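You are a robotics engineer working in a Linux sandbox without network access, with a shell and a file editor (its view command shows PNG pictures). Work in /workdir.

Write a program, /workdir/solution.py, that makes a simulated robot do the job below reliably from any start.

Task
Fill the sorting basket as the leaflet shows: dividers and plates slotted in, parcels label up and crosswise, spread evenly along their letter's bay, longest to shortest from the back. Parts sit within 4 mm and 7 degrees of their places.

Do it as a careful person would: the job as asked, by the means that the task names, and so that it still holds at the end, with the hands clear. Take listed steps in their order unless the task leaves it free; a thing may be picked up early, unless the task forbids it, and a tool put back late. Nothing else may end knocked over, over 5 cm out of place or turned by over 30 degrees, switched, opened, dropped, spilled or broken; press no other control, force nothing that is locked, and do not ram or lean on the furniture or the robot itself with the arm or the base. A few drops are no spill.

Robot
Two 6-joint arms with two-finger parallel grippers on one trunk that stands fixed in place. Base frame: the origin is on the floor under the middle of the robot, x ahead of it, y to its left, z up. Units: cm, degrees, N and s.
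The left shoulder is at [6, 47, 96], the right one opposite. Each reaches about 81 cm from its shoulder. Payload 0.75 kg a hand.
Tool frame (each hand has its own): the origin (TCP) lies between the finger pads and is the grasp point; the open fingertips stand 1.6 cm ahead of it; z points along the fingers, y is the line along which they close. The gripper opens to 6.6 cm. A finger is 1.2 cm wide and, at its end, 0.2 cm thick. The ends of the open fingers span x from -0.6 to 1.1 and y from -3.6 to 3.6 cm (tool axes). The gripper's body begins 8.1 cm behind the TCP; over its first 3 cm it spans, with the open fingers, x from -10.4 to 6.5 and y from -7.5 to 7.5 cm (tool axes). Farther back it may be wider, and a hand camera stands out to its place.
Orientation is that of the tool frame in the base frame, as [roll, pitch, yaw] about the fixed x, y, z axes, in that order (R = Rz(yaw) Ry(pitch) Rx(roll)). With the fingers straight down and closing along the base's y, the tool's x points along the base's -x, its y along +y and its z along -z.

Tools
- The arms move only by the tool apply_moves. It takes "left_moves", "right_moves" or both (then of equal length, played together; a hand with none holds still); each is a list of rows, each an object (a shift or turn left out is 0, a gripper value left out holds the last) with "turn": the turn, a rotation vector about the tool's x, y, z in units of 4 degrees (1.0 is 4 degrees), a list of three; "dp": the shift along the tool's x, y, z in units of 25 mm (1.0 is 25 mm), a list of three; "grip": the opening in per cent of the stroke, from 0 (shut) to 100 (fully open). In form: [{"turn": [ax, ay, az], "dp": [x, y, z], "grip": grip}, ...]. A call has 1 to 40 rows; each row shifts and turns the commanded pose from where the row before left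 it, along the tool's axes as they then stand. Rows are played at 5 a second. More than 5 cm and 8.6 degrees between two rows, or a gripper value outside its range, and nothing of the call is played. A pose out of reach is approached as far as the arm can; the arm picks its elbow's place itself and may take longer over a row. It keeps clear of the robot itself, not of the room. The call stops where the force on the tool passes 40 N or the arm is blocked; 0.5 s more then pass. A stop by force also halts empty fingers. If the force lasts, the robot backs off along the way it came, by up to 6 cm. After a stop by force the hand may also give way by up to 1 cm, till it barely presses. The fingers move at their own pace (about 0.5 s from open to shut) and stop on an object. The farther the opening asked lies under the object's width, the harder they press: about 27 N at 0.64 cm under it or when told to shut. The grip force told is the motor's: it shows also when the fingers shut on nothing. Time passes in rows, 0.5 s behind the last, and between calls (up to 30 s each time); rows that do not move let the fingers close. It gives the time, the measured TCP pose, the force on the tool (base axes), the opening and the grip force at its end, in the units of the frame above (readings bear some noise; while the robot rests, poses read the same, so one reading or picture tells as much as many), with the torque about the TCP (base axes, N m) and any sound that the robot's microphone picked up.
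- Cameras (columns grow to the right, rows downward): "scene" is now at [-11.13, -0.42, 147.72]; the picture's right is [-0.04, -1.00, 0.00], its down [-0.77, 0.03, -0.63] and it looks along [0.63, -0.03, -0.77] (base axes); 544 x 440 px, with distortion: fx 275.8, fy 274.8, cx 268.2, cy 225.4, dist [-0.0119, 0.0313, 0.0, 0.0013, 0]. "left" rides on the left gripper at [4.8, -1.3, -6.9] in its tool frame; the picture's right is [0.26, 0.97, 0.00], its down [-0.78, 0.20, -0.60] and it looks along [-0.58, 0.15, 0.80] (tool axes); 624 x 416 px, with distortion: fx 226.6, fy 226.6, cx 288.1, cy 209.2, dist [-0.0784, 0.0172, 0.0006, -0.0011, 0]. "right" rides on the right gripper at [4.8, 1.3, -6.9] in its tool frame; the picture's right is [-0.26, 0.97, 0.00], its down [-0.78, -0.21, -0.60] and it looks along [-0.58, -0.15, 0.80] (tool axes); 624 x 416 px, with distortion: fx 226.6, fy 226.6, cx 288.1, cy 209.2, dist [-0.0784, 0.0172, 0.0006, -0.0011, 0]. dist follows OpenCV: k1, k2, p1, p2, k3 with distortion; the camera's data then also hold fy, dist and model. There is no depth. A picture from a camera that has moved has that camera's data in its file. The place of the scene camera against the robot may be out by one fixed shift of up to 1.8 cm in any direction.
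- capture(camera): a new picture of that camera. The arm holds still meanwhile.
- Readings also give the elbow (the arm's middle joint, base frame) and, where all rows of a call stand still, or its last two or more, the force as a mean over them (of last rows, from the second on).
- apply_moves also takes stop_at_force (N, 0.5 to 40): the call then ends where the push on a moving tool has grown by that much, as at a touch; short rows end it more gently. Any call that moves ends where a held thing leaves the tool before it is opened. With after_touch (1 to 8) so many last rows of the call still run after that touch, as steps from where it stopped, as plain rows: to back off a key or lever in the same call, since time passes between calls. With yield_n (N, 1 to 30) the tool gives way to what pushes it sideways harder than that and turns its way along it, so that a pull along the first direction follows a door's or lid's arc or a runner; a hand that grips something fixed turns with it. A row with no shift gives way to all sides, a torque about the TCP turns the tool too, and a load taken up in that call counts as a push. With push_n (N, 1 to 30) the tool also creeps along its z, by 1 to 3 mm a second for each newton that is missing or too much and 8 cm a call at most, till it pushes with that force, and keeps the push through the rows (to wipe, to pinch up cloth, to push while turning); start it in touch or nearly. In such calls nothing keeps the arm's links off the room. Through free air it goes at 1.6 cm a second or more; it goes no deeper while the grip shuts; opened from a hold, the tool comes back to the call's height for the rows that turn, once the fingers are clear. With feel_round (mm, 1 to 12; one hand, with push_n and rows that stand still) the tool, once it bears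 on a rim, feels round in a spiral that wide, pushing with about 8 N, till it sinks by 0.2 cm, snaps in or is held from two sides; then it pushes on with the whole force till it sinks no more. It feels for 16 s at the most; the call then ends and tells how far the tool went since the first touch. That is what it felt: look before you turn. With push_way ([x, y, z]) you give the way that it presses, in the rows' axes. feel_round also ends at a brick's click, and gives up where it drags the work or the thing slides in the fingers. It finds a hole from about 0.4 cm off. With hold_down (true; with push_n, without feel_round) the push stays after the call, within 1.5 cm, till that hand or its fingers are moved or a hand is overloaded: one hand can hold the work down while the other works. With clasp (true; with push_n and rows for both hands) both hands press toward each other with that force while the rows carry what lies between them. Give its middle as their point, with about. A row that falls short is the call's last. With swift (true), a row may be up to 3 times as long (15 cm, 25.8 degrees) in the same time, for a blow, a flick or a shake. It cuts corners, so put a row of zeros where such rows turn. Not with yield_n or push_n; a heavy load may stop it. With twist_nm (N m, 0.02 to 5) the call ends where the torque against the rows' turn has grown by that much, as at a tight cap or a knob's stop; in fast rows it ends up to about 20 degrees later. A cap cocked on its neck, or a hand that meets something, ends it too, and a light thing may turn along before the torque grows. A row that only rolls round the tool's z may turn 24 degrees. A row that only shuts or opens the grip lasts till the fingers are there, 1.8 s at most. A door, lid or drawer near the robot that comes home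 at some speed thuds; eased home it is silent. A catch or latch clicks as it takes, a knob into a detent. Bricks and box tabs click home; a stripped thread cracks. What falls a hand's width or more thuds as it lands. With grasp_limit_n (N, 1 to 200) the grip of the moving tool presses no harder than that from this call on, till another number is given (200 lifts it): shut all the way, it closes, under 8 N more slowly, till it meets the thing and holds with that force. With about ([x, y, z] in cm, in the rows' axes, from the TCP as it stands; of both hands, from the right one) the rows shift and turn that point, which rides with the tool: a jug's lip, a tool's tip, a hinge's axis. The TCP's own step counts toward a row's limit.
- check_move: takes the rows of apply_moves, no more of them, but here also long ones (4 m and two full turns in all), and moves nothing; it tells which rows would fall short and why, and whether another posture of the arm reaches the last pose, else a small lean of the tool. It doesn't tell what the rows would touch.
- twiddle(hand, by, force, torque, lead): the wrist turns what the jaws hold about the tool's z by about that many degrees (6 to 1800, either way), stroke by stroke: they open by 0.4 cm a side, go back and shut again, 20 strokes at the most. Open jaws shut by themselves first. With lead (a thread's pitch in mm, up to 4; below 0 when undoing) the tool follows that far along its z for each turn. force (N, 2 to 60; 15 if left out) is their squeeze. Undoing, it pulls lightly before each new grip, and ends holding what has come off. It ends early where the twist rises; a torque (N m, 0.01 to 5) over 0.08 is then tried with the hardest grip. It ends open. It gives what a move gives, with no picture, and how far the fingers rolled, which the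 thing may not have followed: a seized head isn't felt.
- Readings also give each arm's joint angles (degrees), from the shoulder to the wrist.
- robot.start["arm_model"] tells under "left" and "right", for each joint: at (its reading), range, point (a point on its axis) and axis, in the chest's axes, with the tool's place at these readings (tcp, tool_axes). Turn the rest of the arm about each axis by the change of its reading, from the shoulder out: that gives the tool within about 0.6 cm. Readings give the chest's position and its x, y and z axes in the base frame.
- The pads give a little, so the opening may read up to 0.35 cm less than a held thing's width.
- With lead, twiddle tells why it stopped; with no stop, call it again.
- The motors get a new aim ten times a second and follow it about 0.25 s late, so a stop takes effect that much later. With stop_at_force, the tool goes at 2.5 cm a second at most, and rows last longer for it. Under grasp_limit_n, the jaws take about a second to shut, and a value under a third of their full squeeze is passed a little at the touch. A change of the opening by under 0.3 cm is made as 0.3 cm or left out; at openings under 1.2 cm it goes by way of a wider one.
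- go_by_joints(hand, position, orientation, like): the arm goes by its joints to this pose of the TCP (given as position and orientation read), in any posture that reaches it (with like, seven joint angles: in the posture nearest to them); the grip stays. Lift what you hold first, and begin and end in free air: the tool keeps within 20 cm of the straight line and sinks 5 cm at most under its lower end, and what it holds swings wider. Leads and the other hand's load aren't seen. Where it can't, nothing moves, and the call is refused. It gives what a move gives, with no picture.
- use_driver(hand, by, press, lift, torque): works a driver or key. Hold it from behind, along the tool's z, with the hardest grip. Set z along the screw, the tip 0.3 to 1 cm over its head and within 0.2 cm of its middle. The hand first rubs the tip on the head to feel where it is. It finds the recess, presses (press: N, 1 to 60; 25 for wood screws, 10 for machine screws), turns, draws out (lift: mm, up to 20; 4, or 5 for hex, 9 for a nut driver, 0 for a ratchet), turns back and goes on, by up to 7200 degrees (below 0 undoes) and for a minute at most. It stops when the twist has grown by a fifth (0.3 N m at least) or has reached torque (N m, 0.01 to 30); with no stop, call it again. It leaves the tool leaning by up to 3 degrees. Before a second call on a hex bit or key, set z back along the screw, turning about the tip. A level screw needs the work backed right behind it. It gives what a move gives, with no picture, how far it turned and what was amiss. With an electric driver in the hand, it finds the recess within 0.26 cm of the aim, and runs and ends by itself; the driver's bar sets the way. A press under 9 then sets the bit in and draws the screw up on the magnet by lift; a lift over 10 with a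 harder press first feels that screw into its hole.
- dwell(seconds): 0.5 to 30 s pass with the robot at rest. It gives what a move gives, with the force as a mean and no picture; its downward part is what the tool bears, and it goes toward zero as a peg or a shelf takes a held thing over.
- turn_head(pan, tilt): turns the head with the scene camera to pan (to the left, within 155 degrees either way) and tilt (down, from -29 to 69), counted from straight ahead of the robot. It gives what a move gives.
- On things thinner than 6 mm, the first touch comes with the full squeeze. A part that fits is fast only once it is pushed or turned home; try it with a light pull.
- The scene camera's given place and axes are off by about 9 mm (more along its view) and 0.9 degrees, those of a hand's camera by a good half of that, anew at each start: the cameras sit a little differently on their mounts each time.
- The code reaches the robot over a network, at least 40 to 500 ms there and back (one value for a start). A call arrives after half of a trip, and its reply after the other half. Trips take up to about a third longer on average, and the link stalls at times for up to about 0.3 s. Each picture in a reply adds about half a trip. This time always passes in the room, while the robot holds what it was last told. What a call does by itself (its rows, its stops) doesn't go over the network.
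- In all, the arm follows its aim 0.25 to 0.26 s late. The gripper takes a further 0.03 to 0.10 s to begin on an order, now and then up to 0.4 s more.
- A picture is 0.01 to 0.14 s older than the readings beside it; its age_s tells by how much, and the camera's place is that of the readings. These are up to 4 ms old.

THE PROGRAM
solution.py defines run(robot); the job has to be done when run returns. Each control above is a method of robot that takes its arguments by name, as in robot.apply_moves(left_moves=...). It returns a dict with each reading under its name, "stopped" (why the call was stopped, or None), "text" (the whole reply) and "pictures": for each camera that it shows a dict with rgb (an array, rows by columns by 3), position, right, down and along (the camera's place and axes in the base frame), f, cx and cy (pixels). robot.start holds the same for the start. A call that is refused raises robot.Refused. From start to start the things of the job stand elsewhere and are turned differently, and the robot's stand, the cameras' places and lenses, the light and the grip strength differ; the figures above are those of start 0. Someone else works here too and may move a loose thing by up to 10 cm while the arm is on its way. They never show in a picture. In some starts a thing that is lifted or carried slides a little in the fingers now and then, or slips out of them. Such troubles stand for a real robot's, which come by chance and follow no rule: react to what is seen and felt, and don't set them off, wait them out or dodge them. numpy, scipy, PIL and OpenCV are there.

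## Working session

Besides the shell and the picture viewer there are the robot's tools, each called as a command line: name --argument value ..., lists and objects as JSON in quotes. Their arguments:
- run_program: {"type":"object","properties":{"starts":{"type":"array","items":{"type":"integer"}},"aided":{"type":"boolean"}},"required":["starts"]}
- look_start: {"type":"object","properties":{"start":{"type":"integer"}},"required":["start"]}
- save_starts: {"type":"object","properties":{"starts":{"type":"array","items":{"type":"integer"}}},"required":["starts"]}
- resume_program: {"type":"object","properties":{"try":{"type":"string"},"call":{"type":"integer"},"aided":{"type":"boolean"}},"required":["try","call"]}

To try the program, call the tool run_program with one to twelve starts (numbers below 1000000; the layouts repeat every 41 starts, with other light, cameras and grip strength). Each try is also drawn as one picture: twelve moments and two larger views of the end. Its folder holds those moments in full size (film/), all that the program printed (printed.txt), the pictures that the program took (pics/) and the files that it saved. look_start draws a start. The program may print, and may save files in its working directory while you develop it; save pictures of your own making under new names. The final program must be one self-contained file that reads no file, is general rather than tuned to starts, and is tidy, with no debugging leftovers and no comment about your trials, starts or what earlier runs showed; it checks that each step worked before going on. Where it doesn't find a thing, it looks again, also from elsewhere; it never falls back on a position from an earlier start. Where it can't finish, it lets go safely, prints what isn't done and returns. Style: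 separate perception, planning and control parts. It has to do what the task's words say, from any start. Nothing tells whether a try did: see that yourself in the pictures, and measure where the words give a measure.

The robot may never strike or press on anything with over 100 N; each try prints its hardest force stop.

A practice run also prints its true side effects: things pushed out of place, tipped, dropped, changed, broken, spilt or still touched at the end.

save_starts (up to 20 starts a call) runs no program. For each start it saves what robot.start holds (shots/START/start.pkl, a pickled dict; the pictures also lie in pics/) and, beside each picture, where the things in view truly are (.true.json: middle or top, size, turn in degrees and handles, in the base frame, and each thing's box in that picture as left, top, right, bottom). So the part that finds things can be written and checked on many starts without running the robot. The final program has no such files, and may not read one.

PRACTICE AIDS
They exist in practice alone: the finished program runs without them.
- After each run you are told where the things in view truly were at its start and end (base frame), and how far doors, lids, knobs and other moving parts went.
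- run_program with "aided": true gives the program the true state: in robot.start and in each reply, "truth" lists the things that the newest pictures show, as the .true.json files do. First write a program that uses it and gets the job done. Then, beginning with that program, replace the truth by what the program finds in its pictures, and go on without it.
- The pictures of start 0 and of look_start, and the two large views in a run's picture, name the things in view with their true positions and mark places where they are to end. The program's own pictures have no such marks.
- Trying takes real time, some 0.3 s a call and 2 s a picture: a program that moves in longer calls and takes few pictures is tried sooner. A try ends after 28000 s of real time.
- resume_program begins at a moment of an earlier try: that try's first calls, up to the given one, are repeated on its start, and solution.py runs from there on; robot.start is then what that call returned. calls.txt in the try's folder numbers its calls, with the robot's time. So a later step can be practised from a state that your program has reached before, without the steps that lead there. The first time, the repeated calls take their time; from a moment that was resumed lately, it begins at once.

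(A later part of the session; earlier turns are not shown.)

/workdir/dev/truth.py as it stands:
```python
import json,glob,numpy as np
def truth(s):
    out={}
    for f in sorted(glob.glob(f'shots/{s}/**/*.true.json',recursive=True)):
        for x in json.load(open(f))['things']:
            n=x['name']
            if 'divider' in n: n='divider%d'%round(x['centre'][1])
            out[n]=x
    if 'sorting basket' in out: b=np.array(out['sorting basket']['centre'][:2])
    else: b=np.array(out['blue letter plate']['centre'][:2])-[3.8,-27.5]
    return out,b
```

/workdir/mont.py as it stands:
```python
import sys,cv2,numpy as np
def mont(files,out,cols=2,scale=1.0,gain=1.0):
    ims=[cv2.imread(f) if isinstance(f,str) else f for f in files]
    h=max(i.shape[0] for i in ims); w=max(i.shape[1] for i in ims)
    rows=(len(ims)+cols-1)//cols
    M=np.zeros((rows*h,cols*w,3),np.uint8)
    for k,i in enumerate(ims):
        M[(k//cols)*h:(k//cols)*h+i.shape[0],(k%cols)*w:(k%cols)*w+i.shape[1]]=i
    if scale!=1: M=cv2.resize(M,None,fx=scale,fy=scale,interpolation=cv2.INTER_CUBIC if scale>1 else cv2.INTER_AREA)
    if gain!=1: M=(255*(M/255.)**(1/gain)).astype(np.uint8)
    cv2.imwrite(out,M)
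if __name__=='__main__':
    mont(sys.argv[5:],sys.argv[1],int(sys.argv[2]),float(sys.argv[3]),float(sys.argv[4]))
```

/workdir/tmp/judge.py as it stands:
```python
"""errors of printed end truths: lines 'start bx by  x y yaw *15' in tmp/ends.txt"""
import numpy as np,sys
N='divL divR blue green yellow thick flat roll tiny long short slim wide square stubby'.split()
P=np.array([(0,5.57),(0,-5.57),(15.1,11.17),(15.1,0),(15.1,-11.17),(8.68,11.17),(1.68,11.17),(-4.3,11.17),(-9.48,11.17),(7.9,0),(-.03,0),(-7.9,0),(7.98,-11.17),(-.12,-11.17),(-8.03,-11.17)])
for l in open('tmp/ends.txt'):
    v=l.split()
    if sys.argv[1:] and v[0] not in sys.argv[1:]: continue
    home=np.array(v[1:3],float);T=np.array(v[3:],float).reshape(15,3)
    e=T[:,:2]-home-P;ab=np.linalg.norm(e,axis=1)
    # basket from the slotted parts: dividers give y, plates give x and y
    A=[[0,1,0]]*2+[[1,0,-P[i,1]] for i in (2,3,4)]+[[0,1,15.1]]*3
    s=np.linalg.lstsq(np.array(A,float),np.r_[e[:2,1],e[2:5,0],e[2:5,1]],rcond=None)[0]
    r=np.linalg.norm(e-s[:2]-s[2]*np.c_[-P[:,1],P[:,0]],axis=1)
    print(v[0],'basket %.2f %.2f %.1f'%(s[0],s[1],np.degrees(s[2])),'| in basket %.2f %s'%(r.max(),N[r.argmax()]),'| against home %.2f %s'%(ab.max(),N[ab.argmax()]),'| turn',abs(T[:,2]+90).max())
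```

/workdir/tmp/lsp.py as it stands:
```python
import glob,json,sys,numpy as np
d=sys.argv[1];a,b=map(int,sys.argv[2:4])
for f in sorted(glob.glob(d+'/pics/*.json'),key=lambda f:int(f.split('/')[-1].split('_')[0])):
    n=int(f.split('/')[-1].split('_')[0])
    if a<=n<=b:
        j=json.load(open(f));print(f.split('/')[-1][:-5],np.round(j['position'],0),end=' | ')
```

View /workdir/tmp/m.png

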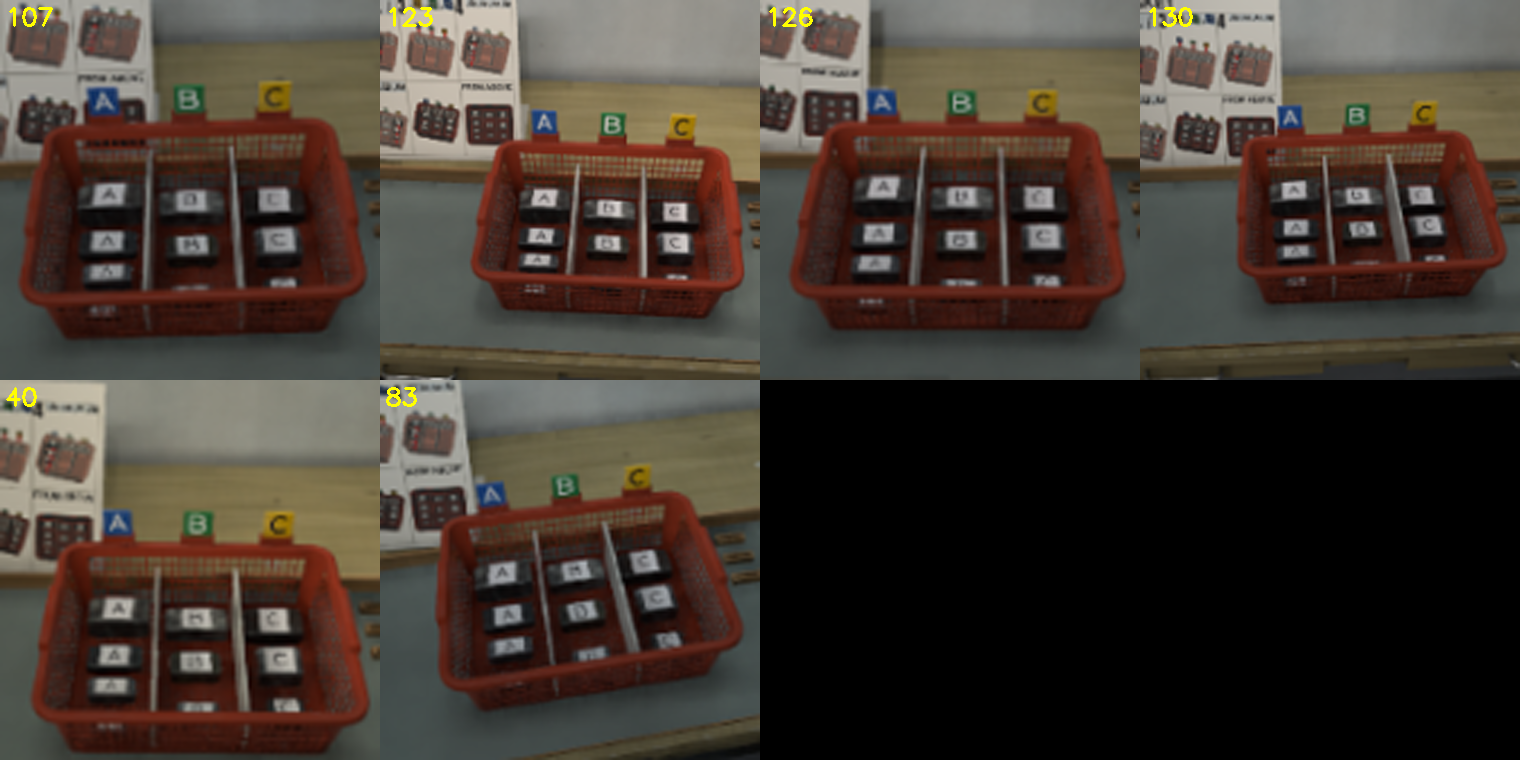

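run_program --starts '[132,135,143,154,161,168]'

```text
start 132: the program ran to its end; ended at 1441 s after 693 calls; force stops 0; side effects: none; picture: runs/053_start132/film.png
truly, at the start (base frame, cm): basket divider middle [50.0, -30.0, 79.7], turned -90.0 degrees; basket divider middle [50.0, -35.2, 79.7], turned -90.0 degrees; blue letter plate middle [55.0, -21.5, 78.5], turned -90.0 degrees; green letter plate middle [64.0, -21.5, 78.5], turned -90.0 degrees; yellow letter plate middle [59.5, -21.5, 78.5], turned -90.0 degrees; thick parcel middle [54.0, 43.5, 77.8], turned -84.0 degrees; flat parcel middle [45.5, -22.0, 76.7], turned -98.0 degrees; roll parcel middle [36.5, 32.5, 77.0], turned -78.0 degrees; tiny parcel middle [59.7, 34.6, 76.7], turned 94.0 degrees; long parcel middle [36.5, 43.5, 77.3], turned -95.0 degrees; short parcel middle [54.2, 32.8, 77.1], turned -86.0 degrees; slim parcel middle [44.8, 47.9, 76.8], turned 42.0 degrees; wide parcel middle [36.5, -22.0, 77.1], turned -83.0 degrees; square parcel middle [45.3, 33.5, 77.4], turned -94.0 degrees; stubby parcel middle [66.1, 32.7, 77.2], turned 89.0 degrees; sorting basket middle [51.2, 6.0, 82.2], turned -90.0 degrees
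truly, at the end (base frame, cm): basket divider middle [51.3, 11.6, 80.1], turned -90.0 degrees; basket divider middle [51.0, 0.5, 80.1], turned -90.0 degrees; blue letter plate middle [66.1, 17.2, 89.8], turned -90.0 degrees; green letter plate middle [66.1, 6.0, 89.8], turned -90.0 degrees; yellow letter plate middle [66.1, -5.2, 89.8], turned -90.0 degrees; thick parcel middle [59.7, 17.2, 78.2], turned -88.0 degrees; flat parcel middle [52.8, 17.1, 77.1], turned -91.0 degrees; roll parcel middle [46.8, 17.0, 77.4], turned -90.0 degrees; tiny parcel middle [41.7, 17.1, 77.1], turned -90.0 degrees; long parcel middle [58.9, 6.1, 77.7], turned -90.0 degrees; short parcel middle [51.0, 5.9, 77.5], turned -91.0 degrees; slim parcel middle [43.2, 6.2, 77.2], turned -90.0 degrees; wide parcel middle [59.1, -5.1, 77.5], turned -89.0 degrees; square parcel middle [50.9, -5.1, 77.8], turned -89.0 degrees; stubby parcel middle [42.9, -5.1, 77.6], turned -91.0 degrees
truly, parts that move: right drawer of the table slides from 0 (shut) to 310 (open) mm: 0 at the start, 0 to 0 on the way, 0 at the end; left drawer of the table slides from 0 (shut) to 310 (open) mm: 0 at the start, 0 to 0 on the way, 0 at the end
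The basket is filled as the leaflet shows.

start 135: the program ran to its end; ended at 1194 s after 559 calls; force stops 0; side effects: none; picture: runs/053_start135/film.png
truly, at the start (base frame, cm): basket divider middle [40.0, -45.0, 79.7], turned -90.0 degrees; basket divider middle [40.0, -50.2, 79.7], turned -90.0 degrees; blue letter plate middle [45.0, -36.5, 78.5], turned -90.0 degrees; green letter plate middle [54.0, -36.5, 78.5], turned -90.0 degrees; yellow letter plate middle [49.5, -36.5, 78.5], turned -90.0 degrees; thick parcel middle [44.0, 28.5, 77.8], turned -84.0 degrees; flat parcel middle [35.5, -37.0, 76.7], turned -98.0 degrees; roll parcel middle [34.3, 24.7, 77.0], turned -177.0 degrees; tiny parcel middle [53.0, 17.0, 76.7], turned -100.0 degrees; long parcel middle [26.5, 28.5, 77.3], turned -95.0 degrees; short parcel middle [44.2, 17.8, 77.1], turned -86.0 degrees; slim parcel middle [35.0, 31.2, 76.8], turned 53.0 degrees; wide parcel middle [26.5, -37.0, 77.1], turned -83.0 degrees; square parcel middle [35.3, 18.5, 77.4], turned -94.0 degrees; stubby parcel middle [55.4, 25.9, 77.2], turned -164.0 degrees; sorting basket middle [41.2, -9.0, 82.2], turned -90.0 degrees
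truly, at the end (base frame, cm): basket divider middle [41.3, -3.4, 80.1], turned -90.0 degrees; basket divider middle [41.3, -14.6, 80.1], turned -90.0 degrees; blue letter plate middle [56.5, 2.1, 89.8], turned -90.0 degrees; green letter plate middle [56.5, -9.1, 89.8], turned -90.0 degrees; yellow letter plate middle [56.4, -20.3, 89.8], turned -90.0 degrees; thick parcel middle [50.2, 2.2, 78.2], turned -90.0 degrees; flat parcel middle [43.1, 2.3, 77.1], turned -90.0 degrees; roll parcel middle [37.1, 2.2, 77.4], turned -91.0 degrees; tiny parcel middle [32.0, 2.1, 77.1], turned -90.0 degrees; long parcel middle [49.3, -9.1, 77.7], turned -91.0 degrees; short parcel middle [41.3, -9.1, 77.5], turned -90.0 degrees; slim parcel middle [33.3, -9.0, 77.2], turned -89.0 degrees; wide parcel middle [49.1, -20.3, 77.5], turned -90.0 degrees; square parcel middle [41.3, -20.2, 77.8], turned -89.0 degrees; stubby parcel middle [33.0, -20.1, 77.6], turned -89.0 degrees
The basket is filled as the leaflet shows.

start 143: the program ran to its end; ended at 1458 s after 703 calls; force stops 0; side effects: none; picture: runs/053_start143/film.png
truly, at the start (base frame, cm): basket divider middle [40.0, -50.0, 79.7], turned -90.0 degrees; basket divider middle [40.0, -55.2, 79.7], turned -90.0 degrees; blue letter plate middle [45.0, -41.5, 78.5], turned -90.0 degrees; green letter plate middle [54.0, -41.5, 78.5], turned -90.0 degrees; yellow letter plate middle [49.5, -41.5, 78.5], turned -90.0 degrees; thick parcel middle [44.0, 23.5, 77.8], turned -84.0 degrees; flat parcel middle [35.5, -42.0, 76.7], turned -98.0 degrees; roll parcel middle [26.5, 12.5, 77.0], turned -78.0 degrees; tiny parcel middle [53.0, 12.0, 76.7], turned -100.0 degrees; long parcel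 middle [26.5, 23.5, 77.3], turned -95.0 degrees; short parcel middle [44.2, 12.8, 77.1], turned -86.0 degrees; slim parcel middle [35.5, 19.8, 76.8], turned 3.0 degrees; wide parcel middle [26.5, -42.0, 77.1], turned -83.0 degrees; square parcel middle [35.3, 13.5, 77.4], turned -94.0 degrees; stubby parcel middle [54.8, 23.4, 77.2], turned -165.0 degrees; sorting basket middle [41.2, -14.0, 82.2], turned -90.0 degrees
truly, at the end (base frame, cm): basket divider middle [41.1, -8.4, 80.1], turned -90.0 degrees; basket divider middle [41.1, -19.7, 80.1], turned -90.0 degrees; blue letter plate middle [56.3, -2.8, 89.8], turned -90.0 degrees; green letter plate middle [56.4, -14.1, 89.8], turned -90.0 degrees; yellow letter plate middle [56.3, -25.2, 89.8], turned -90.0 degrees; thick parcel middle [49.8, -2.9, 78.2], turned -90.0 degrees; flat parcel middle [42.9, -2.8, 77.1], turned -91.0 degrees; roll parcel middle [36.9, -2.7, 77.4], turned -90.0 degrees; tiny parcel middle [31.6, -2.9, 77.1], turned -93.0 degrees; long parcel middle [49.1, -14.1, 77.7], turned -90.0 degrees; short parcel middle [41.3, -14.0, 77.5], turned -90.0 degrees; slim parcel middle [33.4, -13.9, 77.2], turned -91.0 degrees; wide parcel middle [49.2, -25.2, 77.5], turned -87.0 degrees; square parcel middle [41.2, -25.3, 77.8], turned -88.0 degrees; stubby parcel middle [33.1, -25.2, 77.6], turned -90.0 degrees; sorting basket middle [41.2, -14.1, 82.2], turned -90.0 degrees
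trouble: no place to set the slim parcel down
trouble: no place to set the slim parcel down
trouble: no place to set the slim parcel down
trouble: no place to set the slim parcel down
trouble: no place to set the slim parcel down
trouble: no place to set the slim parcel down
trouble: no place to set the slim parcel down
trouble: no place to set the slim parcel down
The basket is filled as the leaflet shows.

start 154: the program ran to its end; ended at 1554 s after 778 calls; force stops 0; side effects: none; picture: runs/053_start154/film.png
truly, at the start (base frame, cm): basket divider middle [40.0, -35.0, 79.7], turned -90.0 degrees; basket divider middle [40.0, -40.2, 79.7], turned -90.0 degrees; blue letter plate middle [45.0, -26.5, 78.5], turned -90.0 degrees; green letter plate middle [54.0, -26.5, 78.5], turned -90.0 degrees; yellow letter plate middle [49.5, -26.5, 78.5], turned -90.0 degrees; thick parcel middle [43.5, 41.8, 77.8], turned 93.0 degrees; flat parcel middle [35.5, -27.0, 76.7], turned -98.0 degrees; roll parcel middle [26.5, 27.5, 77.0], turned -78.0 degrees; tiny parcel middle [49.8, 39.4, 76.7], turned -65.0 degrees; long parcel middle [26.5, 38.5, 77.3], turned -95.0 degrees; short parcel middle [44.2, 27.8, 77.1], turned -86.0 degrees; slim parcel middle [34.6, 42.6, 76.8], turned -174.0 degrees; wide parcel middle [26.5, -27.0, 77.1], turned -83.0 degrees; square parcel middle [35.3, 28.5, 77.4], turned -94.0 degrees; stubby parcel middle [61.7, 14.2, 76.4], turned -50.0 degrees; sorting basket middle [41.2, 1.0, 82.2], turned -90.0 degrees
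truly, at the end (base frame, cm): basket divider middle [41.2, 6.7, 80.1], turned -90.0 degrees; basket divider middle [41.3, -4.6, 80.1], turned -90.0 degrees; blue letter plate middle [56.4, 12.3, 89.8], turned -90.0 degrees; green letter plate middle [56.3, 1.1, 89.8], turned -90.0 degrees; yellow letter plate middle [56.4, -10.1, 89.8], turned -90.0 degrees; thick parcel middle [50.0, 12.2, 78.2], turned -88.0 degrees; flat parcel middle [42.9, 12.2, 77.1], turned -89.0 degrees; roll parcel middle [37.0, 11.9, 77.4], turned -90.0 degrees; tiny parcel middle [31.7, 12.3, 77.1], turned -91.0 degrees; long parcel middle [49.1, 0.9, 77.7], turned -90.0 degrees; short parcel middle [41.2, 0.9, 77.5], turned -90.0 degrees; slim parcel middle [33.3, 0.9, 77.2], turned -90.0 degrees; wide parcel middle [49.2, -10.2, 77.5], turned -89.0 degrees; square parcel middle [41.1, -10.3, 77.8], turned -89.0 degrees; stubby parcel middle [33.0, -10.2, 77.6], turned -90.0 degrees
no way to bring the stubby parcel to its place
The basket is filled as the leaflet shows.

start 161: the program ran to its end; ended at 4101 s after 2422 calls; force stops 5, the hardest at 46 N; side effects: none; picture: runs/053_start161/film.png
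truly, at the start (base frame, cm): basket divider middle [55.0, -30.0, 79.7], turned -90.0 degrees; basket divider middle [55.0, -35.2, 79.7], turned -90.0 degrees; blue letter plate middle [60.0, -21.5, 78.5], turned -90.0 degrees; green letter plate middle [69.0, -21.5, 78.5], turned -90.0 degrees; yellow letter plate middle [64.5, -21.5, 78.5], turned -90.0 degrees; thick parcel middle [59.0, 43.5, 77.8], turned -84.0 degrees; flat parcel middle [50.5, -22.0, 76.7], turned -98.0 degrees; roll parcel middle [41.5, 32.5, 77.0], turned -78.0 degrees; tiny parcel middle [68.0, 32.0, 76.7], turned -100.0 degrees; long parcel middle [41.5, 43.5, 77.3], turned -95.0 degrees; short parcel middle [59.2, 32.8, 77.1], turned -86.0 degrees; slim parcel middle [50.9, 41.8, 76.8], turned -128.0 degrees; wide parcel middle [41.5, -22.0, 77.1], turned -83.0 degrees; square parcel middle [50.3, 33.5, 77.4], turned -94.0 degrees; stubby parcel middle [70.4, 42.2, 77.2], turned 20.0 degrees; sorting basket middle [56.2, 6.0, 82.2], turned -90.0 degrees
truly, at the end (base frame, cm): basket divider middle [56.4, 11.5, 80.1], turned -89.0 degrees; basket divider middle [56.6, 0.3, 80.1], turned -89.0 degrees; blue letter plate middle [71.2, 17.3, 89.8], turned -89.0 degrees; green letter plate middle [71.4, 6.1, 89.9], turned -89.0 degrees; yellow letter plate middle [71.5, -5.1, 89.8], turned -89.0 degrees; thick parcel middle [64.8, 17.0, 78.2], turned -88.0 degrees; flat parcel middle [58.0, 16.9, 77.1], turned -90.0 degrees; roll parcel middle [51.9, 17.1, 77.4], turned -90.0 degrees; tiny parcel middle [68.2, 32.0, 76.7], turned -100.0 degrees; long parcel middle [64.2, 5.9, 77.7], turned -90.0 degrees; short parcel middle [56.4, 5.9, 77.5], turned -91.0 degrees; slim parcel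 middle [48.5, 6.0, 77.2], turned -89.0 degrees; wide parcel middle [64.3, -5.3, 77.5], turned -88.0 degrees; square parcel middle [56.4, -5.3, 77.8], turned -89.0 degrees; stubby parcel middle [48.4, -5.2, 77.6], turned -88.0 degrees
truly, parts that move: right drawer of the table slides from 0 (shut) to 310 (open) mm: 0 at the start, 0 to 0 on the way, 0 at the end; left drawer of the table slides from 0 (shut) to 310 (open) mm: 0 at the start, 0 to 0 on the way, 0 at the end
trouble: a move was stopped: stopped in row 9 (left hand): the force on the tool passed its limit at 46 N (the readings are from after the stop); the commanded pose is now the measured one
trouble: a move was stopped: stopped in row 9 (left hand): the force on the tool passed its limit at 44 N (the readings are from after the stop); the commanded pose is now the measured one
trouble: a move was stopped: stopped in row 9 (left hand): the force on the tool passed its limit at 43 N (the readings are from after the stop); the commanded pose is now the measured one
trouble: a move was stopped: stopped in row 9 (left hand): the force on the tool passed its limit at 44 N (the readings are from after the stop); the commanded pose is now the measured one
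trouble: a move was stopped: stopped in row 9 (left hand): the force on the tool passed its limit at 43 N (the readings are from after the stop); the commanded pose is now the measured one
trouble: no place to set the left divider down
trouble: no place to set the left divider down
trouble: no place to set the left divider down
trouble: the plate A does not go in
trouble: the plate A does not go in
trouble: the plate C does not go in
trouble: the plate C does not go in
trouble: something is in the way of the left arm
trouble: something is in the way of the left arm
trouble: something is in the way of the left arm
trouble: something is in the way of the left arm
trouble: something is in the way of the left arm
trouble: the fingers missed the tiny parcel
trouble: the fingers missed the tiny parcel
trouble: the fingers missed the tiny parcel
trouble: the fingers missed the tiny parcel
trouble: the fingers missed the tiny parcel
trouble: the fingers missed the stubby parcel
no way to bring the stubby parcel to its place
trouble: something is in the way of the left arm
no way to bring the tiny parcel to its place
trouble: something is in the way of the left arm
trouble: something is in the way of the left arm
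no way to bring the tiny parcel to its place
no way to bring the tiny parcel to its place
no way to bring the tiny parcel to its place
no way to bring the tiny parcel to its place
Not in place: tiny parcel.

start 168: the program ran to its end; ended at 1914 s after 1101 calls; force stops 0; side effects: none; picture: runs/053_start168/film.png
truly, at the start (base frame, cm): basket divider middle [60.0, -35.0, 79.7], turned -90.0 degrees; basket divider middle [60.0, -40.2, 79.7], turned -90.0 degrees; blue letter plate middle [65.0, -26.5, 78.5], turned -90.0 degrees; green letter plate middle [74.0, -26.5, 78.5], turned -90.0 degrees; yellow letter plate middle [69.5, -26.5, 78.5], turned -90.0 degrees; thick parcel middle [65.8, 39.9, 77.8], turned -116.0 degrees; flat parcel middle [55.5, -27.0, 76.7], turned -98.0 degrees; roll parcel middle [46.5, 27.5, 77.0], turned -78.0 degrees; tiny parcel middle [73.0, 27.0, 76.7], turned -100.0 degrees; long parcel middle [46.5, 38.5, 77.3], turned -95.0 degrees; short parcel middle [62.6, 27.2, 77.1], turned -74.0 degrees; slim parcel middle [56.6, 42.9, 76.8], turned 18.0 degrees; wide parcel middle [46.5, -27.0, 77.1], turned -83.0 degrees; square parcel middle [55.3, 28.5, 77.4], turned -94.0 degrees; stubby parcel middle [74.0, 36.9, 77.2], turned -111.0 degrees
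truly, at the end (base frame, cm): basket divider middle [61.4, 6.5, 80.1], turned -90.0 degrees; basket divider middle [61.4, -4.7, 80.1], turned -90.0 degrees; blue letter plate middle [76.3, 12.1, 89.8], turned -90.0 degrees; green letter plate middle [76.3, 0.9, 89.8], turned -90.0 degrees; yellow letter plate middle [76.2, -10.3, 89.8], turned -90.0 degrees; thick parcel middle [70.1, 12.2, 78.2], turned -89.0 degrees; flat parcel middle [63.0, 12.2, 77.1], turned -91.0 degrees; roll parcel middle [56.9, 12.0, 77.4], turned -90.0 degrees; tiny parcel middle [51.7, 12.3, 77.1], turned -92.0 degrees; long parcel middle [69.4, 0.9, 77.7], turned -89.0 degrees; short parcel middle [61.2, 1.1, 77.5], turned -91.0 degrees; slim parcel middle [53.2, 0.9, 77.2], turned -90.0 degrees; wide parcel middle [69.1, -10.2, 77.5], turned -90.0 degrees; square parcel middle [61.3, -10.2, 77.8], turned -90.0 degrees; stubby parcel middle [53.1, -10.1, 77.6], turned -91.0 degrees
truly, parts that move: right drawer of the table slides from 0 (shut) to 310 (open) mm: 0 at the start, 0 to 0 on the way, 0 at the end; left drawer of the table slides from 0 (shut) to 310 (open) mm: 0 at the start, 0 to 0 on the way, 0 at the end
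trouble: a move was stopped: stopped in row 7 (left hand): the held thing left the tool; the commanded pose is now the measured one
The basket is filled as the leaflet shows.
```

```bash
cd /workdir; cat >> tmp/ends.txt <<'EOF'
132 51.2 6 51.3 11.6 -90 51.0 0.5 -90 66.1 17.2 -90 66.1 6.0 -90 66.1 -5.2 -90 59.7 17.2 -88 52.8 17.1 -91 46.8 17.0 -90 41.7 17.1 -90 58.9 6.1 -90 51.0 5.9 -91 43.2 6.2 -90 59.1 -5.1 -89 50.9 -5.1 -89 42.9 -5.1 -91
135 41.2 -9 41.3 -3.4 -90 41.3 -14.6 -90 56.5 2.1 -90 56.5 -9.1 -90 56.4 -20.3 -90 50.2 2.2 -90 43.1 2.3 -90 37.1 2.2 -91 32.0 2.1 -90 49.3 -9.1 -91 41.3 -9.1 -90 33.3 -9.0 -89 49.1 -20.3 -90 41.3 -20.2 -89 33.0 -20.1 -89
143 41.2 -14 41.1 -8.4 -90 41.1 -19.7 -90 56.3 -2.8 -90 56.4 -14.1 -90 56.3 -25.2 -90 49.8 -2.9 -90 42.9 -2.8 -91 36.9 -2.7 -90 31.6 -2.9 -93 49.1 -14.1 -90 41.3 -14.0 -90 33.4 -13.9 -91 49.2 -25.2 -87 41.2 -25.3 -88 33.1 -25.2 -90
154 41.2 1 41.2 6.7 -90 41.3 -4.6 -90 56.4 12.3 -90 56.3 1.1 -90 56.4 -10.1 -90 50.0 12.2 -88 42.9 12.2 -89 37.0 11.9 -90 31.7 12.3 -91 49.1 0.9 -90 41.2 0.9 -90 33.3 0.9 -90 49.2 -10.2 -89 41.1 -10.3 -89 33.0 -10.2 -90
168 61.2 1 61.4 6.5 -90 61.4 -4.7 -90 76.3 12.1 -90 76.3 0.9 -90 76.2 -10.3 -90 70.1 12.2 -89 63.0 12.2 -91 56.9 12.0 -90 51.7 12.3 -92 69.4 0.9 -89 61.2 1.1 -91 53.2 0.9 -90 69.1 -10.2 -90 61.3 -10.2 -90 53.1 -10.1 -91
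EOF
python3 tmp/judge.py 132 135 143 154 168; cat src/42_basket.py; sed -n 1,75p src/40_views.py
```

```text
132 basket -0.20 0.04 -0.1 | in basket 0.29 divL | against home 0.28 stubby | turn 2.0
135 basket 0.17 -0.01 -0.3 | in basket 0.28 stubby | against home 0.32 thick | turn 1.0
143 basket 0.03 -0.05 0.0 | in basket 0.18 roll | against home 0.18 square | turn 3.0
154 basket 0.07 0.06 0.1 | in basket 0.33 roll | against home 0.29 roll | turn 2.0
168 basket -0.03 -0.08 -0.1 | in basket 0.33 long | against home 0.32 long | turn 2.0
# ======================================================================================================================
# Perception: the basket, and the calibration that its floor of holes gives
# ======================================================================================================================

def spot_basket(view):
    """The rough pose of the basket in a picture of the whole table, or None."""
    mask = cv2.morphologyEx((redness(view) > 0.5).astype(np.uint8), cv2.MORPH_CLOSE, np.ones((3, 3), np.uint8))
    labels, count = ndimage.label(cv2.morphologyEx(mask, cv2.MORPH_OPEN, np.ones((5, 5), np.uint8)))
    if not count:
        return None
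    pixels = np.argwhere(labels == 1 + np.argmax(np.bincount(labels.ravel())[1:]))[:, ::-1]
    x, y, _ = view.on_level(pixels, BASKET_FLOOR + 5).mean(axis=0)
    evidence = cv2.GaussianBlur(cv2.morphologyEx(mask, cv2.MORPH_CLOSE, np.ones((7, 7))).astype(np.float32), (0, 0), 1)
    fits = [fit_outline([view], [evidence], BASKET_SHAPE, flat_pose(x, y, BASKET_FLOOR, yaw), (5, 5, 1, 1, 1, 20),
                        reaches=(6, 5, 4, 3, 2, 2)) for yaw in (0, -25, 25)]
    best = max(fits, key=lambda fit: fit.score)
    return levelled(best.pose, BASKET_FLOOR) if best.score > 0.12 else None


def find_holes(view):
    """The pixels of small dark spots on red, and how spot-like each pixel is."""
    red = view.rgb[..., 0].astype(np.float32)
    wide = cv2.GaussianBlur(red, (0, 0), 2.5)
    spot = (wide - cv2.GaussianBlur(red, (0, 0), 0.9)) / (wide + 5)
    peaks = (spot == ndimage.maximum_filter(spot, 3)) & (spot > 0.025) & (redness(view, 3.0) > 0.4)
    y, x = np.array(np.nonzero(peaks[2:-2, 2:-2])) + 2
    dx, dy = (spot[y, x + 1] - spot[y, x - 1]) / 2, (spot[y + 1, x] - spot[y - 1, x]) / 2
    xx, yy = spot[y, x + 1] + spot[y, x - 1] - 2 * spot[y, x], spot[y + 1, x] + spot[y - 1, x] - 2 * spot[y, x]
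    xy = (spot[y + 1, x + 1] + spot[y - 1, x - 1] - spot[y + 1, x - 1] - spot[y - 1, x + 1]) / 4
    det = np.maximum(xx * yy - xy ** 2, 1e-12)
    is_round = det > 0.12 * (xx + yy) ** 2
    return np.column_stack([x - (yy * dx - xy * dy) / det, y - (xx * dy - xy * dx) / det])[is_round], spot


def grow_lattice(places):
    """Numbers the points that form the floor's lattice, from its densest spot outward. Gives numbers and points."""
    tree = cKDTree(places)
    spacing, neighbours = tree.query(places, 7)
    regular = np.nonzero((spacing[:, 1] > 0.62) & (spacing[:, 6] < 1.15))[0]
    if len(regular) < 8:
        return None
    seed = regular[np.argmax(cKDTree(places[regular]).query_ball_point(places[regular], 2.5, return_length=True))]
    near = regular[np.linalg.norm(places[regular] - places[seed], axis=1) < 2.5]
    links = (places[neighbours[near, 1:]] - places[near, None]) @ [1, 1j]
    yaw = np.degrees(np.angle(-np.exp(6j * np.angle(links)).sum())) / 6
    numbers = np.column_stack(grid(np.arange(-29, 30), np.arange(-77, 78)))
    numbers = numbers[numbers.sum(axis=1) % 2 == 0]
    ideal = numbers * HOLE_STEP
    expected = places[seed] + ideal @ turn("z", yaw)[:2, :2].T
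    for radius, slack in ((1.7, 0.3), (3, 0.2), (4.5, 0.12), (7, 0.12), (10, 0.12), (14, 0.12), (20, 0.12), (40, 0.12),
                          (40, 0.1)):
        gap, nearest = tree.query(expected)
        matched = (gap < slack) & (np.linalg.norm(ideal, axis=1) < radius)
        if matched.sum() < 8:
            return None
        if radius < 4:
            rows = np.column_stack([ideal, np.ones(len(ideal))])
            expected = rows @ np.linalg.lstsq(rows[matched], places[nearest[matched]], rcond=None)[0]
        else:
            warp = cv2.findHomography(ideal[matched], places[nearest[matched]], 0)[0]
            if warp is None:
                return None
            expected = cv2.perspectiveTransform(ideal[None], warp)[0]
    return numbers, expected, matched, nearest, places[seed]


@dataclass
class FloorSighting:
    view: View
    camera: np.ndarray  # the camera's pose in the basket frame
    middle: np.ndarray  # of the holes that were seen
    holes: int
    certain: bool  # whether the numbering of the holes is beyond doubt

    @property
    def patch(self):
        """The pose of the floor at the middle of the holes."""
        return self.view.pose @ inverse(self.camera) @ shift(*self.middle)

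    @property
    def basket(self):
        return levelled(self.patch, BASKET_FLOOR) @ shift(*-self.middle)

    @property
    def level(self):
        """Whether the floor seems to lie flat on the board, as it does unless other holes were taken for its own."""
        return (abs(to_vector(inverse(levelled(self.patch, BASKET_FLOOR)) @ self.patch)[2:5]) < (0.6, 4.0, 4.0)).all()


def rim_votes(view, camera, offsets):
    """How many points on the edge of the rim show where they should, for each offset of a camera over the basket."""
    here = copy.copy(view)
    here.pose, edge = camera, RIM_EDGE[:, :3] - offsets[:, None]
    across = unit(np.cross(edge - camera[:3, 3], np.cross(RIM_EDGE[:, 3:], [0, 0, -1])))
    inside, outside = here.project(edge - 0.28 * across), here.project(edge + 0.28 * across)
    in_sight = (across[..., 2] > -0.2) & (sample(view.free, inside) * sample(view.free, outside) > 0.99)
    red = redness(view)
    return (in_sight * (sample(red, inside) - sample(red, outside))).sum(axis=1)


def sight_floor(view, basket, doubt, trust=0.0):
    """Finds the camera's pose over the basket from the holes in its floor, or None.

    The holes are numbered by the floor's blank patch, its borders and the rim, within the doubt about the basket's
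    pose. The numbering that agrees with this pose gets the trust as a lead.
    """
    pixels, spot = find_holes(view)
    if len(pixels) < 40:
        return None
    places = apply(inverse(basket), view.on_level(pixels, BASKET_FLOOR))[:, :2]
    near = (abs(places) < FLOOR_HALF + doubt).all(axis=1)
    pixels, places = pixels[near], places[near]
    lattice = grow_lattice(places) if len(places) > 40 else None
    if lattice is None:
        return None
    numbers, expected, matched, nearest, seed = lattice
    # A lattice place beside a hole that shows plain red lies in the blank patch or beyond the last row.
    beside = ~matched & (cKDTree(expected[matched]).query(expected)[0] < 1.0)
    at = view.project(apply(basket, np.column_stack([expected, np.zeros(len(expected))])))
    plain = beside & (sample(redness(view, 2.0), at) > 0.9) & (abs(sample(spot, at)) < 0.012)
    steps = np.ceil(doubt / HOLE_STEP).astype(int) + 2
    shifts = np.column_stack(grid(*[np.arange(-n, n + 1) for n in steps])) + np.round(seed / HOLE_STEP).astype(int)
    shifts = shifts[shifts.sum(axis=1) % 2 == 0]
    scores = is_hole(numbers[matched] + shifts[:, None]).sum(axis=1) - is_hole(numbers[plain] + shifts[:, None]).sum(1)
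    first = shifts[np.argmax(scores)]
    used = matched & is_hole(numbers + first)
    holes = np.column_stack([(numbers[used] + first) * HOLE_STEP, np.zeros(used.sum())])
    if len(holes) < 40:
        return None
    guess = inverse(view.pose) @ basket
    _, spin, place = cv2.solvePnP(holes, pixels[nearest[used]], view.matrix, view.lens,
                                  cv2.Rodrigues(guess[:3, :3])[0], guess[:3, 3:].copy(), useExtrinsicGuess=True)
    camera, middle = inverse(make_pose(cv2.Rodrigues(spin)[0], place[:, 0])), holes.mean(axis=0)
    offsets = np.column_stack([(shifts - first) * HOLE_STEP, np.zeros(len(shifts))])
    seen = guess[:3, :3].T @ (apply(inverse(camera), [middle])[0] - guess[:3, 3])
    moved = np.hypot(*(seen - middle - offsets)[:, :2].T)
    agrees = (moved < 0.39) & (abs(yaw_of(camera @ guess)) < 1.5)
    scores = scores + rim_votes(view, camera, offsets) + trust * agrees - 2 * moved / doubt
    second, best = np.argsort(scores)[-2:]
    certain = scores[best] > scores[second] + 7 or trust * agrees[best] > 0
    return FloorSighting(view, shift(*offsets[best]) @ camera, middle + offsets[best], len(holes), certain)


def sight_basket(view, basket, doubt=11.0, trust=10.0):
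    """The basket's pose as a view shows it, or None."""
    sighting = sight_floor(view, basket, doubt, trust)
    return sighting.basket if sighting and sighting.certain and sighting.level else None


def sight_fingers(views):
    """Points on the ends of the fingers in the tool frame, with normals and pixels of the edges that are seen there."""
    view, found = views[-1].unmasked(), []
    reddest = np.max([smoothed(each, 0.6) @ [1, -1, 0] for each in views], axis=0).astype(np.float32)
    finger, floor = np.percentile(reddest[views[-1].free == 0], 40), np.median(reddest[views[-1].free > 0])
    never_red = np.clip((floor - reddest) / (floor - finger), 0, 1)
    for side in (1, -1):
        corners = apply(view.tool, (FINGER_END + [0, view.opening / 2, 0]) * [1, side, 1])
        here, normals, edges, contrast = find_edges(view, never_red, corners, 0.5, 60)
        here = apply(inverse(view.tool), here)
        found.append(np.hstack([here, normals, edges])[(contrast > 0.4) & (here[:, 2] > -1.0)])
    return view, *np.split(np.vstack(found), [3, 5], axis=1)


class Calibration:
    """The models of both arms, fitted to sightings of the basket's floor and of their own fingers."""

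    def __init__(self, start):
        self.models = {hand: ArmModel(hand, inverse(read_tool(start, hand)) @ View(start["pictures"][hand]).pose)
                       for hand in HANDS}
        self.sightings, self.baskets, self.fingers = [], [], {}

    def _reading(self, view):
        return solve_joints(view.hand, view.told_pose @ inverse(self.models[view.hand].told_mount), np.inf)

    def correct(self, view):
        """Gives a hand camera's view its true pose."""
        model, reading = self.models[view.hand], self._reading(view)
        view.joints, view.tool = model.joints(reading), model.tool(reading)
        view.pose = view.tool @ model.mount
        view.mask_fingers()
        return view

    def new_basket_place(self, guess):
        """The sightings that follow show the basket at another place."""
        self.baskets.append(np.r_[guess[:2, 3], yaw_of(guess)])

    def add(self, sighting):
        """Refits with one more sighting. Gives the basket's pose, or None if the sighting does not fit the rest."""
        self.sightings.append((sighting, len(self.baskets) - 1))
        basket = self._fit()
        if basket is None:
            self.sightings.pop()
        return basket

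    def add_fingers(self, hand):
        """Refits with the fingers as the pictures of the floor show them. Gives the basket's pose, or None."""
        self.fingers[hand] = sight_fingers([self.correct(s.view) for s, _ in self.sightings if s.view.hand == hand])
        basket = self._fit()
        if basket is None:
            del self.fingers[hand]
        return basket

    def _finger_misfit(self, model):
        view, points, normals, edges = self.fingers[model.hand]
        gaps = ((edges - view.project(apply(view.pose @ inverse(model.mount), points))) * normals).sum(axis=1) / 1.5
        return gaps / np.sqrt(1 + abs(gaps))

    def _floor_misfit(self, hand):
        """A function that tells how badly a model of this arm and the basket's poses explain its sightings."""
        mine = [(s, place) for s, place in self.sightings if s.view.hand == hand]
        if not mine:
            return lambda model, baskets: []
        sightings, places = zip(*mine)
        readings = np.array([self._reading(s.view) for s in sightings])
        middles = shift(*np.array([s.middle for s in sightings]).T)
        seen = inverse(np.array([s.camera for s in sightings])) @ middles
        tilt_doubt = np.array([[0.1 + 30 / s.holes] for s in sightings])

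        def misfit(model, baskets):
            off = inverse(baskets[list(places)] @ middles) @ model.tool(readings) @ model.mount @ seen
            return np.hstack([off[:, :3, 3] / 0.06, np.degrees(off[:, [2, 0, 1], [1, 2, 0]]) / tilt_doubt]).ravel()

        return misfit

    def _fit(self):
        start = np.concatenate([(self.models[hand].errors / ArmModel.DOUBT).ravel() for hand in HANDS] + self.baskets)
        floor_misfit = {hand: self._floor_misfit(hand) for hand in HANDS}

        def unpack(values):
            errors, places = values[:48].reshape(2, 4, 6) * ArmModel.DOUBT, values[48:].reshape(-1, 3)
            return ({hand: ArmModel(hand, self.models[hand].told_mount, mine) for hand, mine in zip(HANDS, errors)},
                    flat_pose(places[:, 0], places[:, 1], BASKET_FLOOR, places[:, 2]))

        def misfit(values):
            models, baskets = unpack(values)
            return np.concatenate([values[:48], (values[48:] - start[48:]) / 20]
                                  + [floor_misfit[hand](models[hand], baskets) for hand in HANDS]
                                  + [self._finger_misfit(models[hand]) for hand in self.fingers])

        result = least_squares(misfit, start, method="lm", ftol=1e-4)
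        if abs(result.fun).max() > 5:
            return None
        self.models, baskets = unpack(result.x)
        self.baskets = list(result.x[48:].reshape(-1, 3))
        return baskets[-1]


# ======================================================================================================================
# Perception: pictures and outlines
# ======================================================================================================================

class View:
    """A picture together with the pose of the camera that took it."""

    def __init__(self, picture, hand=None, opening=0.0):
        self.rgb = np.asarray(picture["rgb"])
        self.focal = np.array([picture["f"], picture.get("fy", picture["f"])])
        self.middle = np.array([picture["cx"], picture["cy"]])
        self.lens = np.asarray(picture.get("dist", np.zeros(5)), float)
        axes = Rotation.from_matrix(np.column_stack([picture["right"], picture["down"], picture["along"]]))
        self.told_pose = self.pose = make_pose(axes.as_matrix(), picture["position"])
        self.hand, self.opening = hand, opening
        self.tool = self.joints = None
        self.board_tint = None  # how the board looks to this camera
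        self.free = np.ones(self.rgb.shape[:2], np.uint8)

    def __hash__(self):
        return id(self.rgb)

    def __eq__(self, view):
        """Views of one picture share what is computed from its pixels."""
        return self.rgb is view.rgb

    @property
    def matrix(self):
        return np.array([[self.focal[0], 0, self.middle[0]], [0, self.focal[1], self.middle[1]], [0, 0, 1]])

    def flatten(self, points):
        """Where points of the room fall in an ideal camera of focal length 1."""
        local = apply(inverse(self.pose), points)
        return local[..., :2] / np.maximum(local[..., 2:], 1e-3)

    def project(self, points):
        x, y = np.moveaxis(np.clip(self.flatten(points), -5, 5), -1, 0)
        k1, k2, p1, p2, k3 = self.lens
        r2 = np.minimum(x * x + y * y, 4.0)
        gain = 1 + r2 * (k1 + r2 * (k2 + r2 * k3))
        bent = np.stack([x * gain + 2 * p1 * x * y + p2 * (r2 + 2 * x * x),
                         y * gain + 2 * p2 * x * y + p1 * (r2 + 2 * y * y)], axis=-1)
        return bent * self.focal + self.middle

    def on_level(self, pixels, z):
        """Where the rays through these pixels meet a level plane."""
        flat = cv2.undistortPointsIter(np.asarray(pixels, float).reshape(-1, 1, 2), self.matrix, self.lens, None, None,
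                                       (cv2.TERM_CRITERIA_COUNT, 20, 0))[:, 0]
        rays = np.column_stack([flat, np.ones(len(flat))]) @ self.pose[:3, :3].T
        return self.pose[:3, 3] + rays * ((z - self.pose[2, 3]) / np.minimum(rays[:, 2], -1e-3))[:, None]

    def cover(self, points, margin=0):
        """The pixels that the hull of these points covers."""
        mask = np.zeros(self.free.shape, np.uint8)
        ahead = points[apply(inverse(self.pose), points)[:, 2] > 0.3]
        if len(ahead) > 2:
            hull = cv2.convexHull(np.round(self.project(ahead) * 8).astype(np.int32))
            cv2.fillConvexPoly(mask, hull, 1, shift=3)
            if margin:
                cv2.polylines(mask, [hull], True, 1, thickness=2 * margin, shift=3)
        return mask

    def mask_fingers(self):
        self.free = self.unmasked().past_fingers(self.tool, self.opening, margin=5).free

    def without(self, pixels):
        view = copy.copy(self)
        view.free = self.free * (pixels == 0)
        return view

    def past_fingers(self, tool, opening, margin):
        """This view without the pixels that the fingers of a tool cover."""
        fingers = np.split(apply(tool, finger_points(opening)), 2)
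        return self.without(sum(self.cover(finger, margin) for finger in fingers))
```

View /workdir/runs/053_start161/film.png

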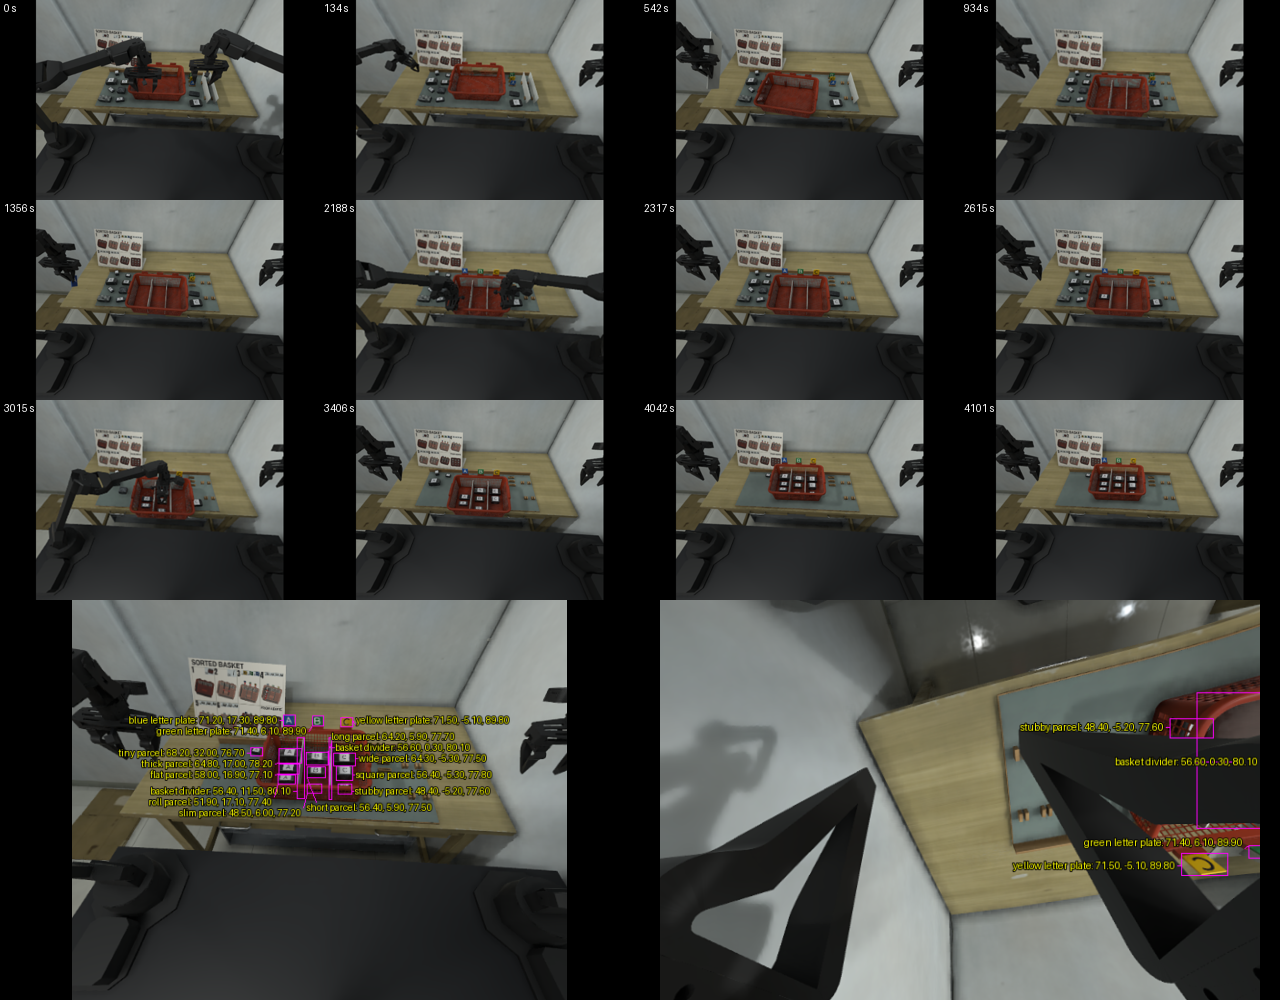

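```bash
cd /workdir && python3 tmp/lsp.py runs/053_start161 0 330; echo; cat runs/053_start161/pics/004_*.json; cat dev/lib.py | head -40
```

```text
000_left [ 22.   9. 113.] | 000_scene [-12.   1. 147.] | 000_right [ 27. -15. 114.] | 005_left [ 53.  10. 105.] | 009_left [ 54.  17. 104.] | 013_left [ 53.   1. 109.] | 015_left [ 49.  17. 103.] | 019_left [ 44.  12. 106.] | 021_left [ 52.  11. 104.] | 025_left [ 63.  19. 104.] | 030_right [ 52.  -1. 105.] | 034_right [ 53.   1. 108.] | 037_right [ 48.  -8. 103.] | 039_right [ 32.   0. 103.] | 042_right [ 39.  -8. 108.] | 045_right [ 37.  -4. 103.] | 047_right [ 40.   4. 103.] | 050_right [ 43. -22. 101.] | 052_right [ 46. -32. 101.] | 055_right [ 64. -33. 101.] | 057_right [ 57. -22. 101.] | 059_right [ 61. -21. 104.] | 063_left [ 43.  35. 103.] | 065_left [ 43.  47. 103.] | 068_left [ 55.  47. 103.] | 070_left [ 55.  35. 103.] | 072_left [ 62.  37. 103.] | 074_left [ 62.  43. 103.] | 077_scene [-12.   1. 147.] | 081_left [42. 14. 99.] | 085_right [ 43.  -2. 100.] | 095_left [33. 12. 93.] | 096_right [33. -5. 93.] | 098_left [30. 12. 93.] | 099_right [30. -5. 93.] | 101_left [29. 12. 93.] | 102_right [29. -4. 93.] | 114_scene [-12.   1. 147.] | 116_left [43.  4. 97.] | 118_left [36.  8. 95.] | 121_left [38. 12. 95.] | 123_left [38. -5. 95.] | 128_right [39.  4. 98.] | 130_right [37. 12. 96.] | 133_right [ 47. -10.  97.] | 135_right [ 37. -31.  99.] | 155_right [ 39.  -1. 113.] | 156_left [ 36.   6. 115.] | 167_left [ 40.   8. 103.] | 169_left [ 40.  16. 102.] | 171_left [40. 16. 98.] | 184_scene [-12.   1. 147.] | 186_left [43. 11. 97.] | 190_right [ 44.  -6. 111.] | 192_left [ 40.  16. 103.] | 195_left [40. 16. 98.] | 209_scene [-12.   1. 147.] | 211_left [42. 11. 97.] | 214_right [ 44.  -6. 111.] | 217_left [ 40.  16.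 103.] | 222_left [40. 16. 98.] | 233_scene [-12.   1. 147.] | 235_left [43. 11. 97.] | 238_right [ 45.  -6. 112.] | 241_left [ 40.  16. 103.] | 246_left [40. 16. 98.] | 254_scene [-12.   1. 147.] | 256_left [43. 11. 97.] | 259_right [ 45.  -6. 112.] | 261_left [ 40.  16. 103.] | 267_left [40. 16. 98.] | 280_scene [-12.   1. 147.] | 282_left [42. 11. 96.] | 286_scene [-12.   1. 147.] | 288_left [43. 11. 97.] | 291_scene [-12.   1. 147.] | 293_left [42. 11. 97.] | 296_scene [-12.   1. 147.] | 298_left [42. 11. 97.] | 306_right [ 45. -36.  95.] | 323_right [ 29.  -4. 111.] | 324_left [ 29.   2. 116.] | 
import glob,pickle,sys,time
sys.path.insert(0,'/workdir');sys.path.insert(0,'/workdir/dev')
exec(compile(''.join(open(f).read() for f in sorted(glob.glob('/workdir/src/*.py'))),'/workdir/tmp/all.py','exec'))
open('/workdir/tmp/all.py','w').write(''.join(open(f).read() for f in sorted(glob.glob('/workdir/src/*.py'))))
np.set_printoptions(precision=2,suppress=True,linewidth=220)
from mont import mont
from truth import truth
def load(f): return pickle.load(open(f,'rb'))
exec(open('/workdir/dev/aid.py').read())
def views_of(d,tag=None):
    out=[]
    for f in sorted(glob.glob(d+'/v*.pkl')):
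        r=load(f);r['n']=int(f[-7:-4])
        if tag is None or r['tag'].startswith(tag): out.append(r)
    return out
def cal_of(r):
    C=Calibration.__new__(Calibration);C.sightings=[];C.baskets=[];C.fingers={}
    C.models={h:ArmModel(h,r['told_mount'][h],e if e.ndim==2 else np.array([e[:6],0*e[:6],0*e[:6],e[6:]])) for h,e in r['errors'].items()}
    return C
def view_of(r,C=None):
    if r['cam']=='scene': return View(r['pic'])
    return (C or cal_of(r)).correct(View(r['pic'],r['cam'],r['opening'][r['cam']]))
def recal(d):
    """new-style calibration for an old run"""
    A=views_of(d);V=[r for r in A if r['tag']=='cal' and r['cam']!='scene'];last=A[len(V)+1];C=cal_of(last);C.new_basket_place(last['home'])
    for r in V:
        s=sight_floor(view_of(r,C),last['home'],1.5)
        if s and s.lead>4: C.sightings.append((s,0))
    B=C._fit()
    for h in 2*HANDS: B=C.add_fingers(h)
    return C,B
def crop_overlay(v,shapes,centre,half=70,z=4,gain=1.4,lines=()):
    c=np.round(v.project(np.array([centre],float))[0]).astype(int)
    M=np.array([[z,0,(half-c[0])*z],[0,z,(half-c[1])*z]],float)
    im=cv2.warpAffine(v.rgb[...,::-1].copy(),M,(2*half*z,2*half*z),flags=cv2.INTER_CUBIC);im=(255*(im/255.)**(1/gain)).astype(np.uint8)
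    for pts,col in shapes:
        p=v.project(outline_samples(v,pts,120)[0])@M[:,:2].T+M[:,2];cv2.polylines(im,[np.round(p).astype(np.int32)],True,col,1,cv2.LINE_AA)
    for pts,col in lines:
        for p in v.project(pts)@M[:,:2].T+M[:,2]: cv2.circle(im,tuple(np.round(p).astype(int)),1,col,-1)
    return imcat: 'runs/053_start161/pics/004_*.json': No such file or directory
```

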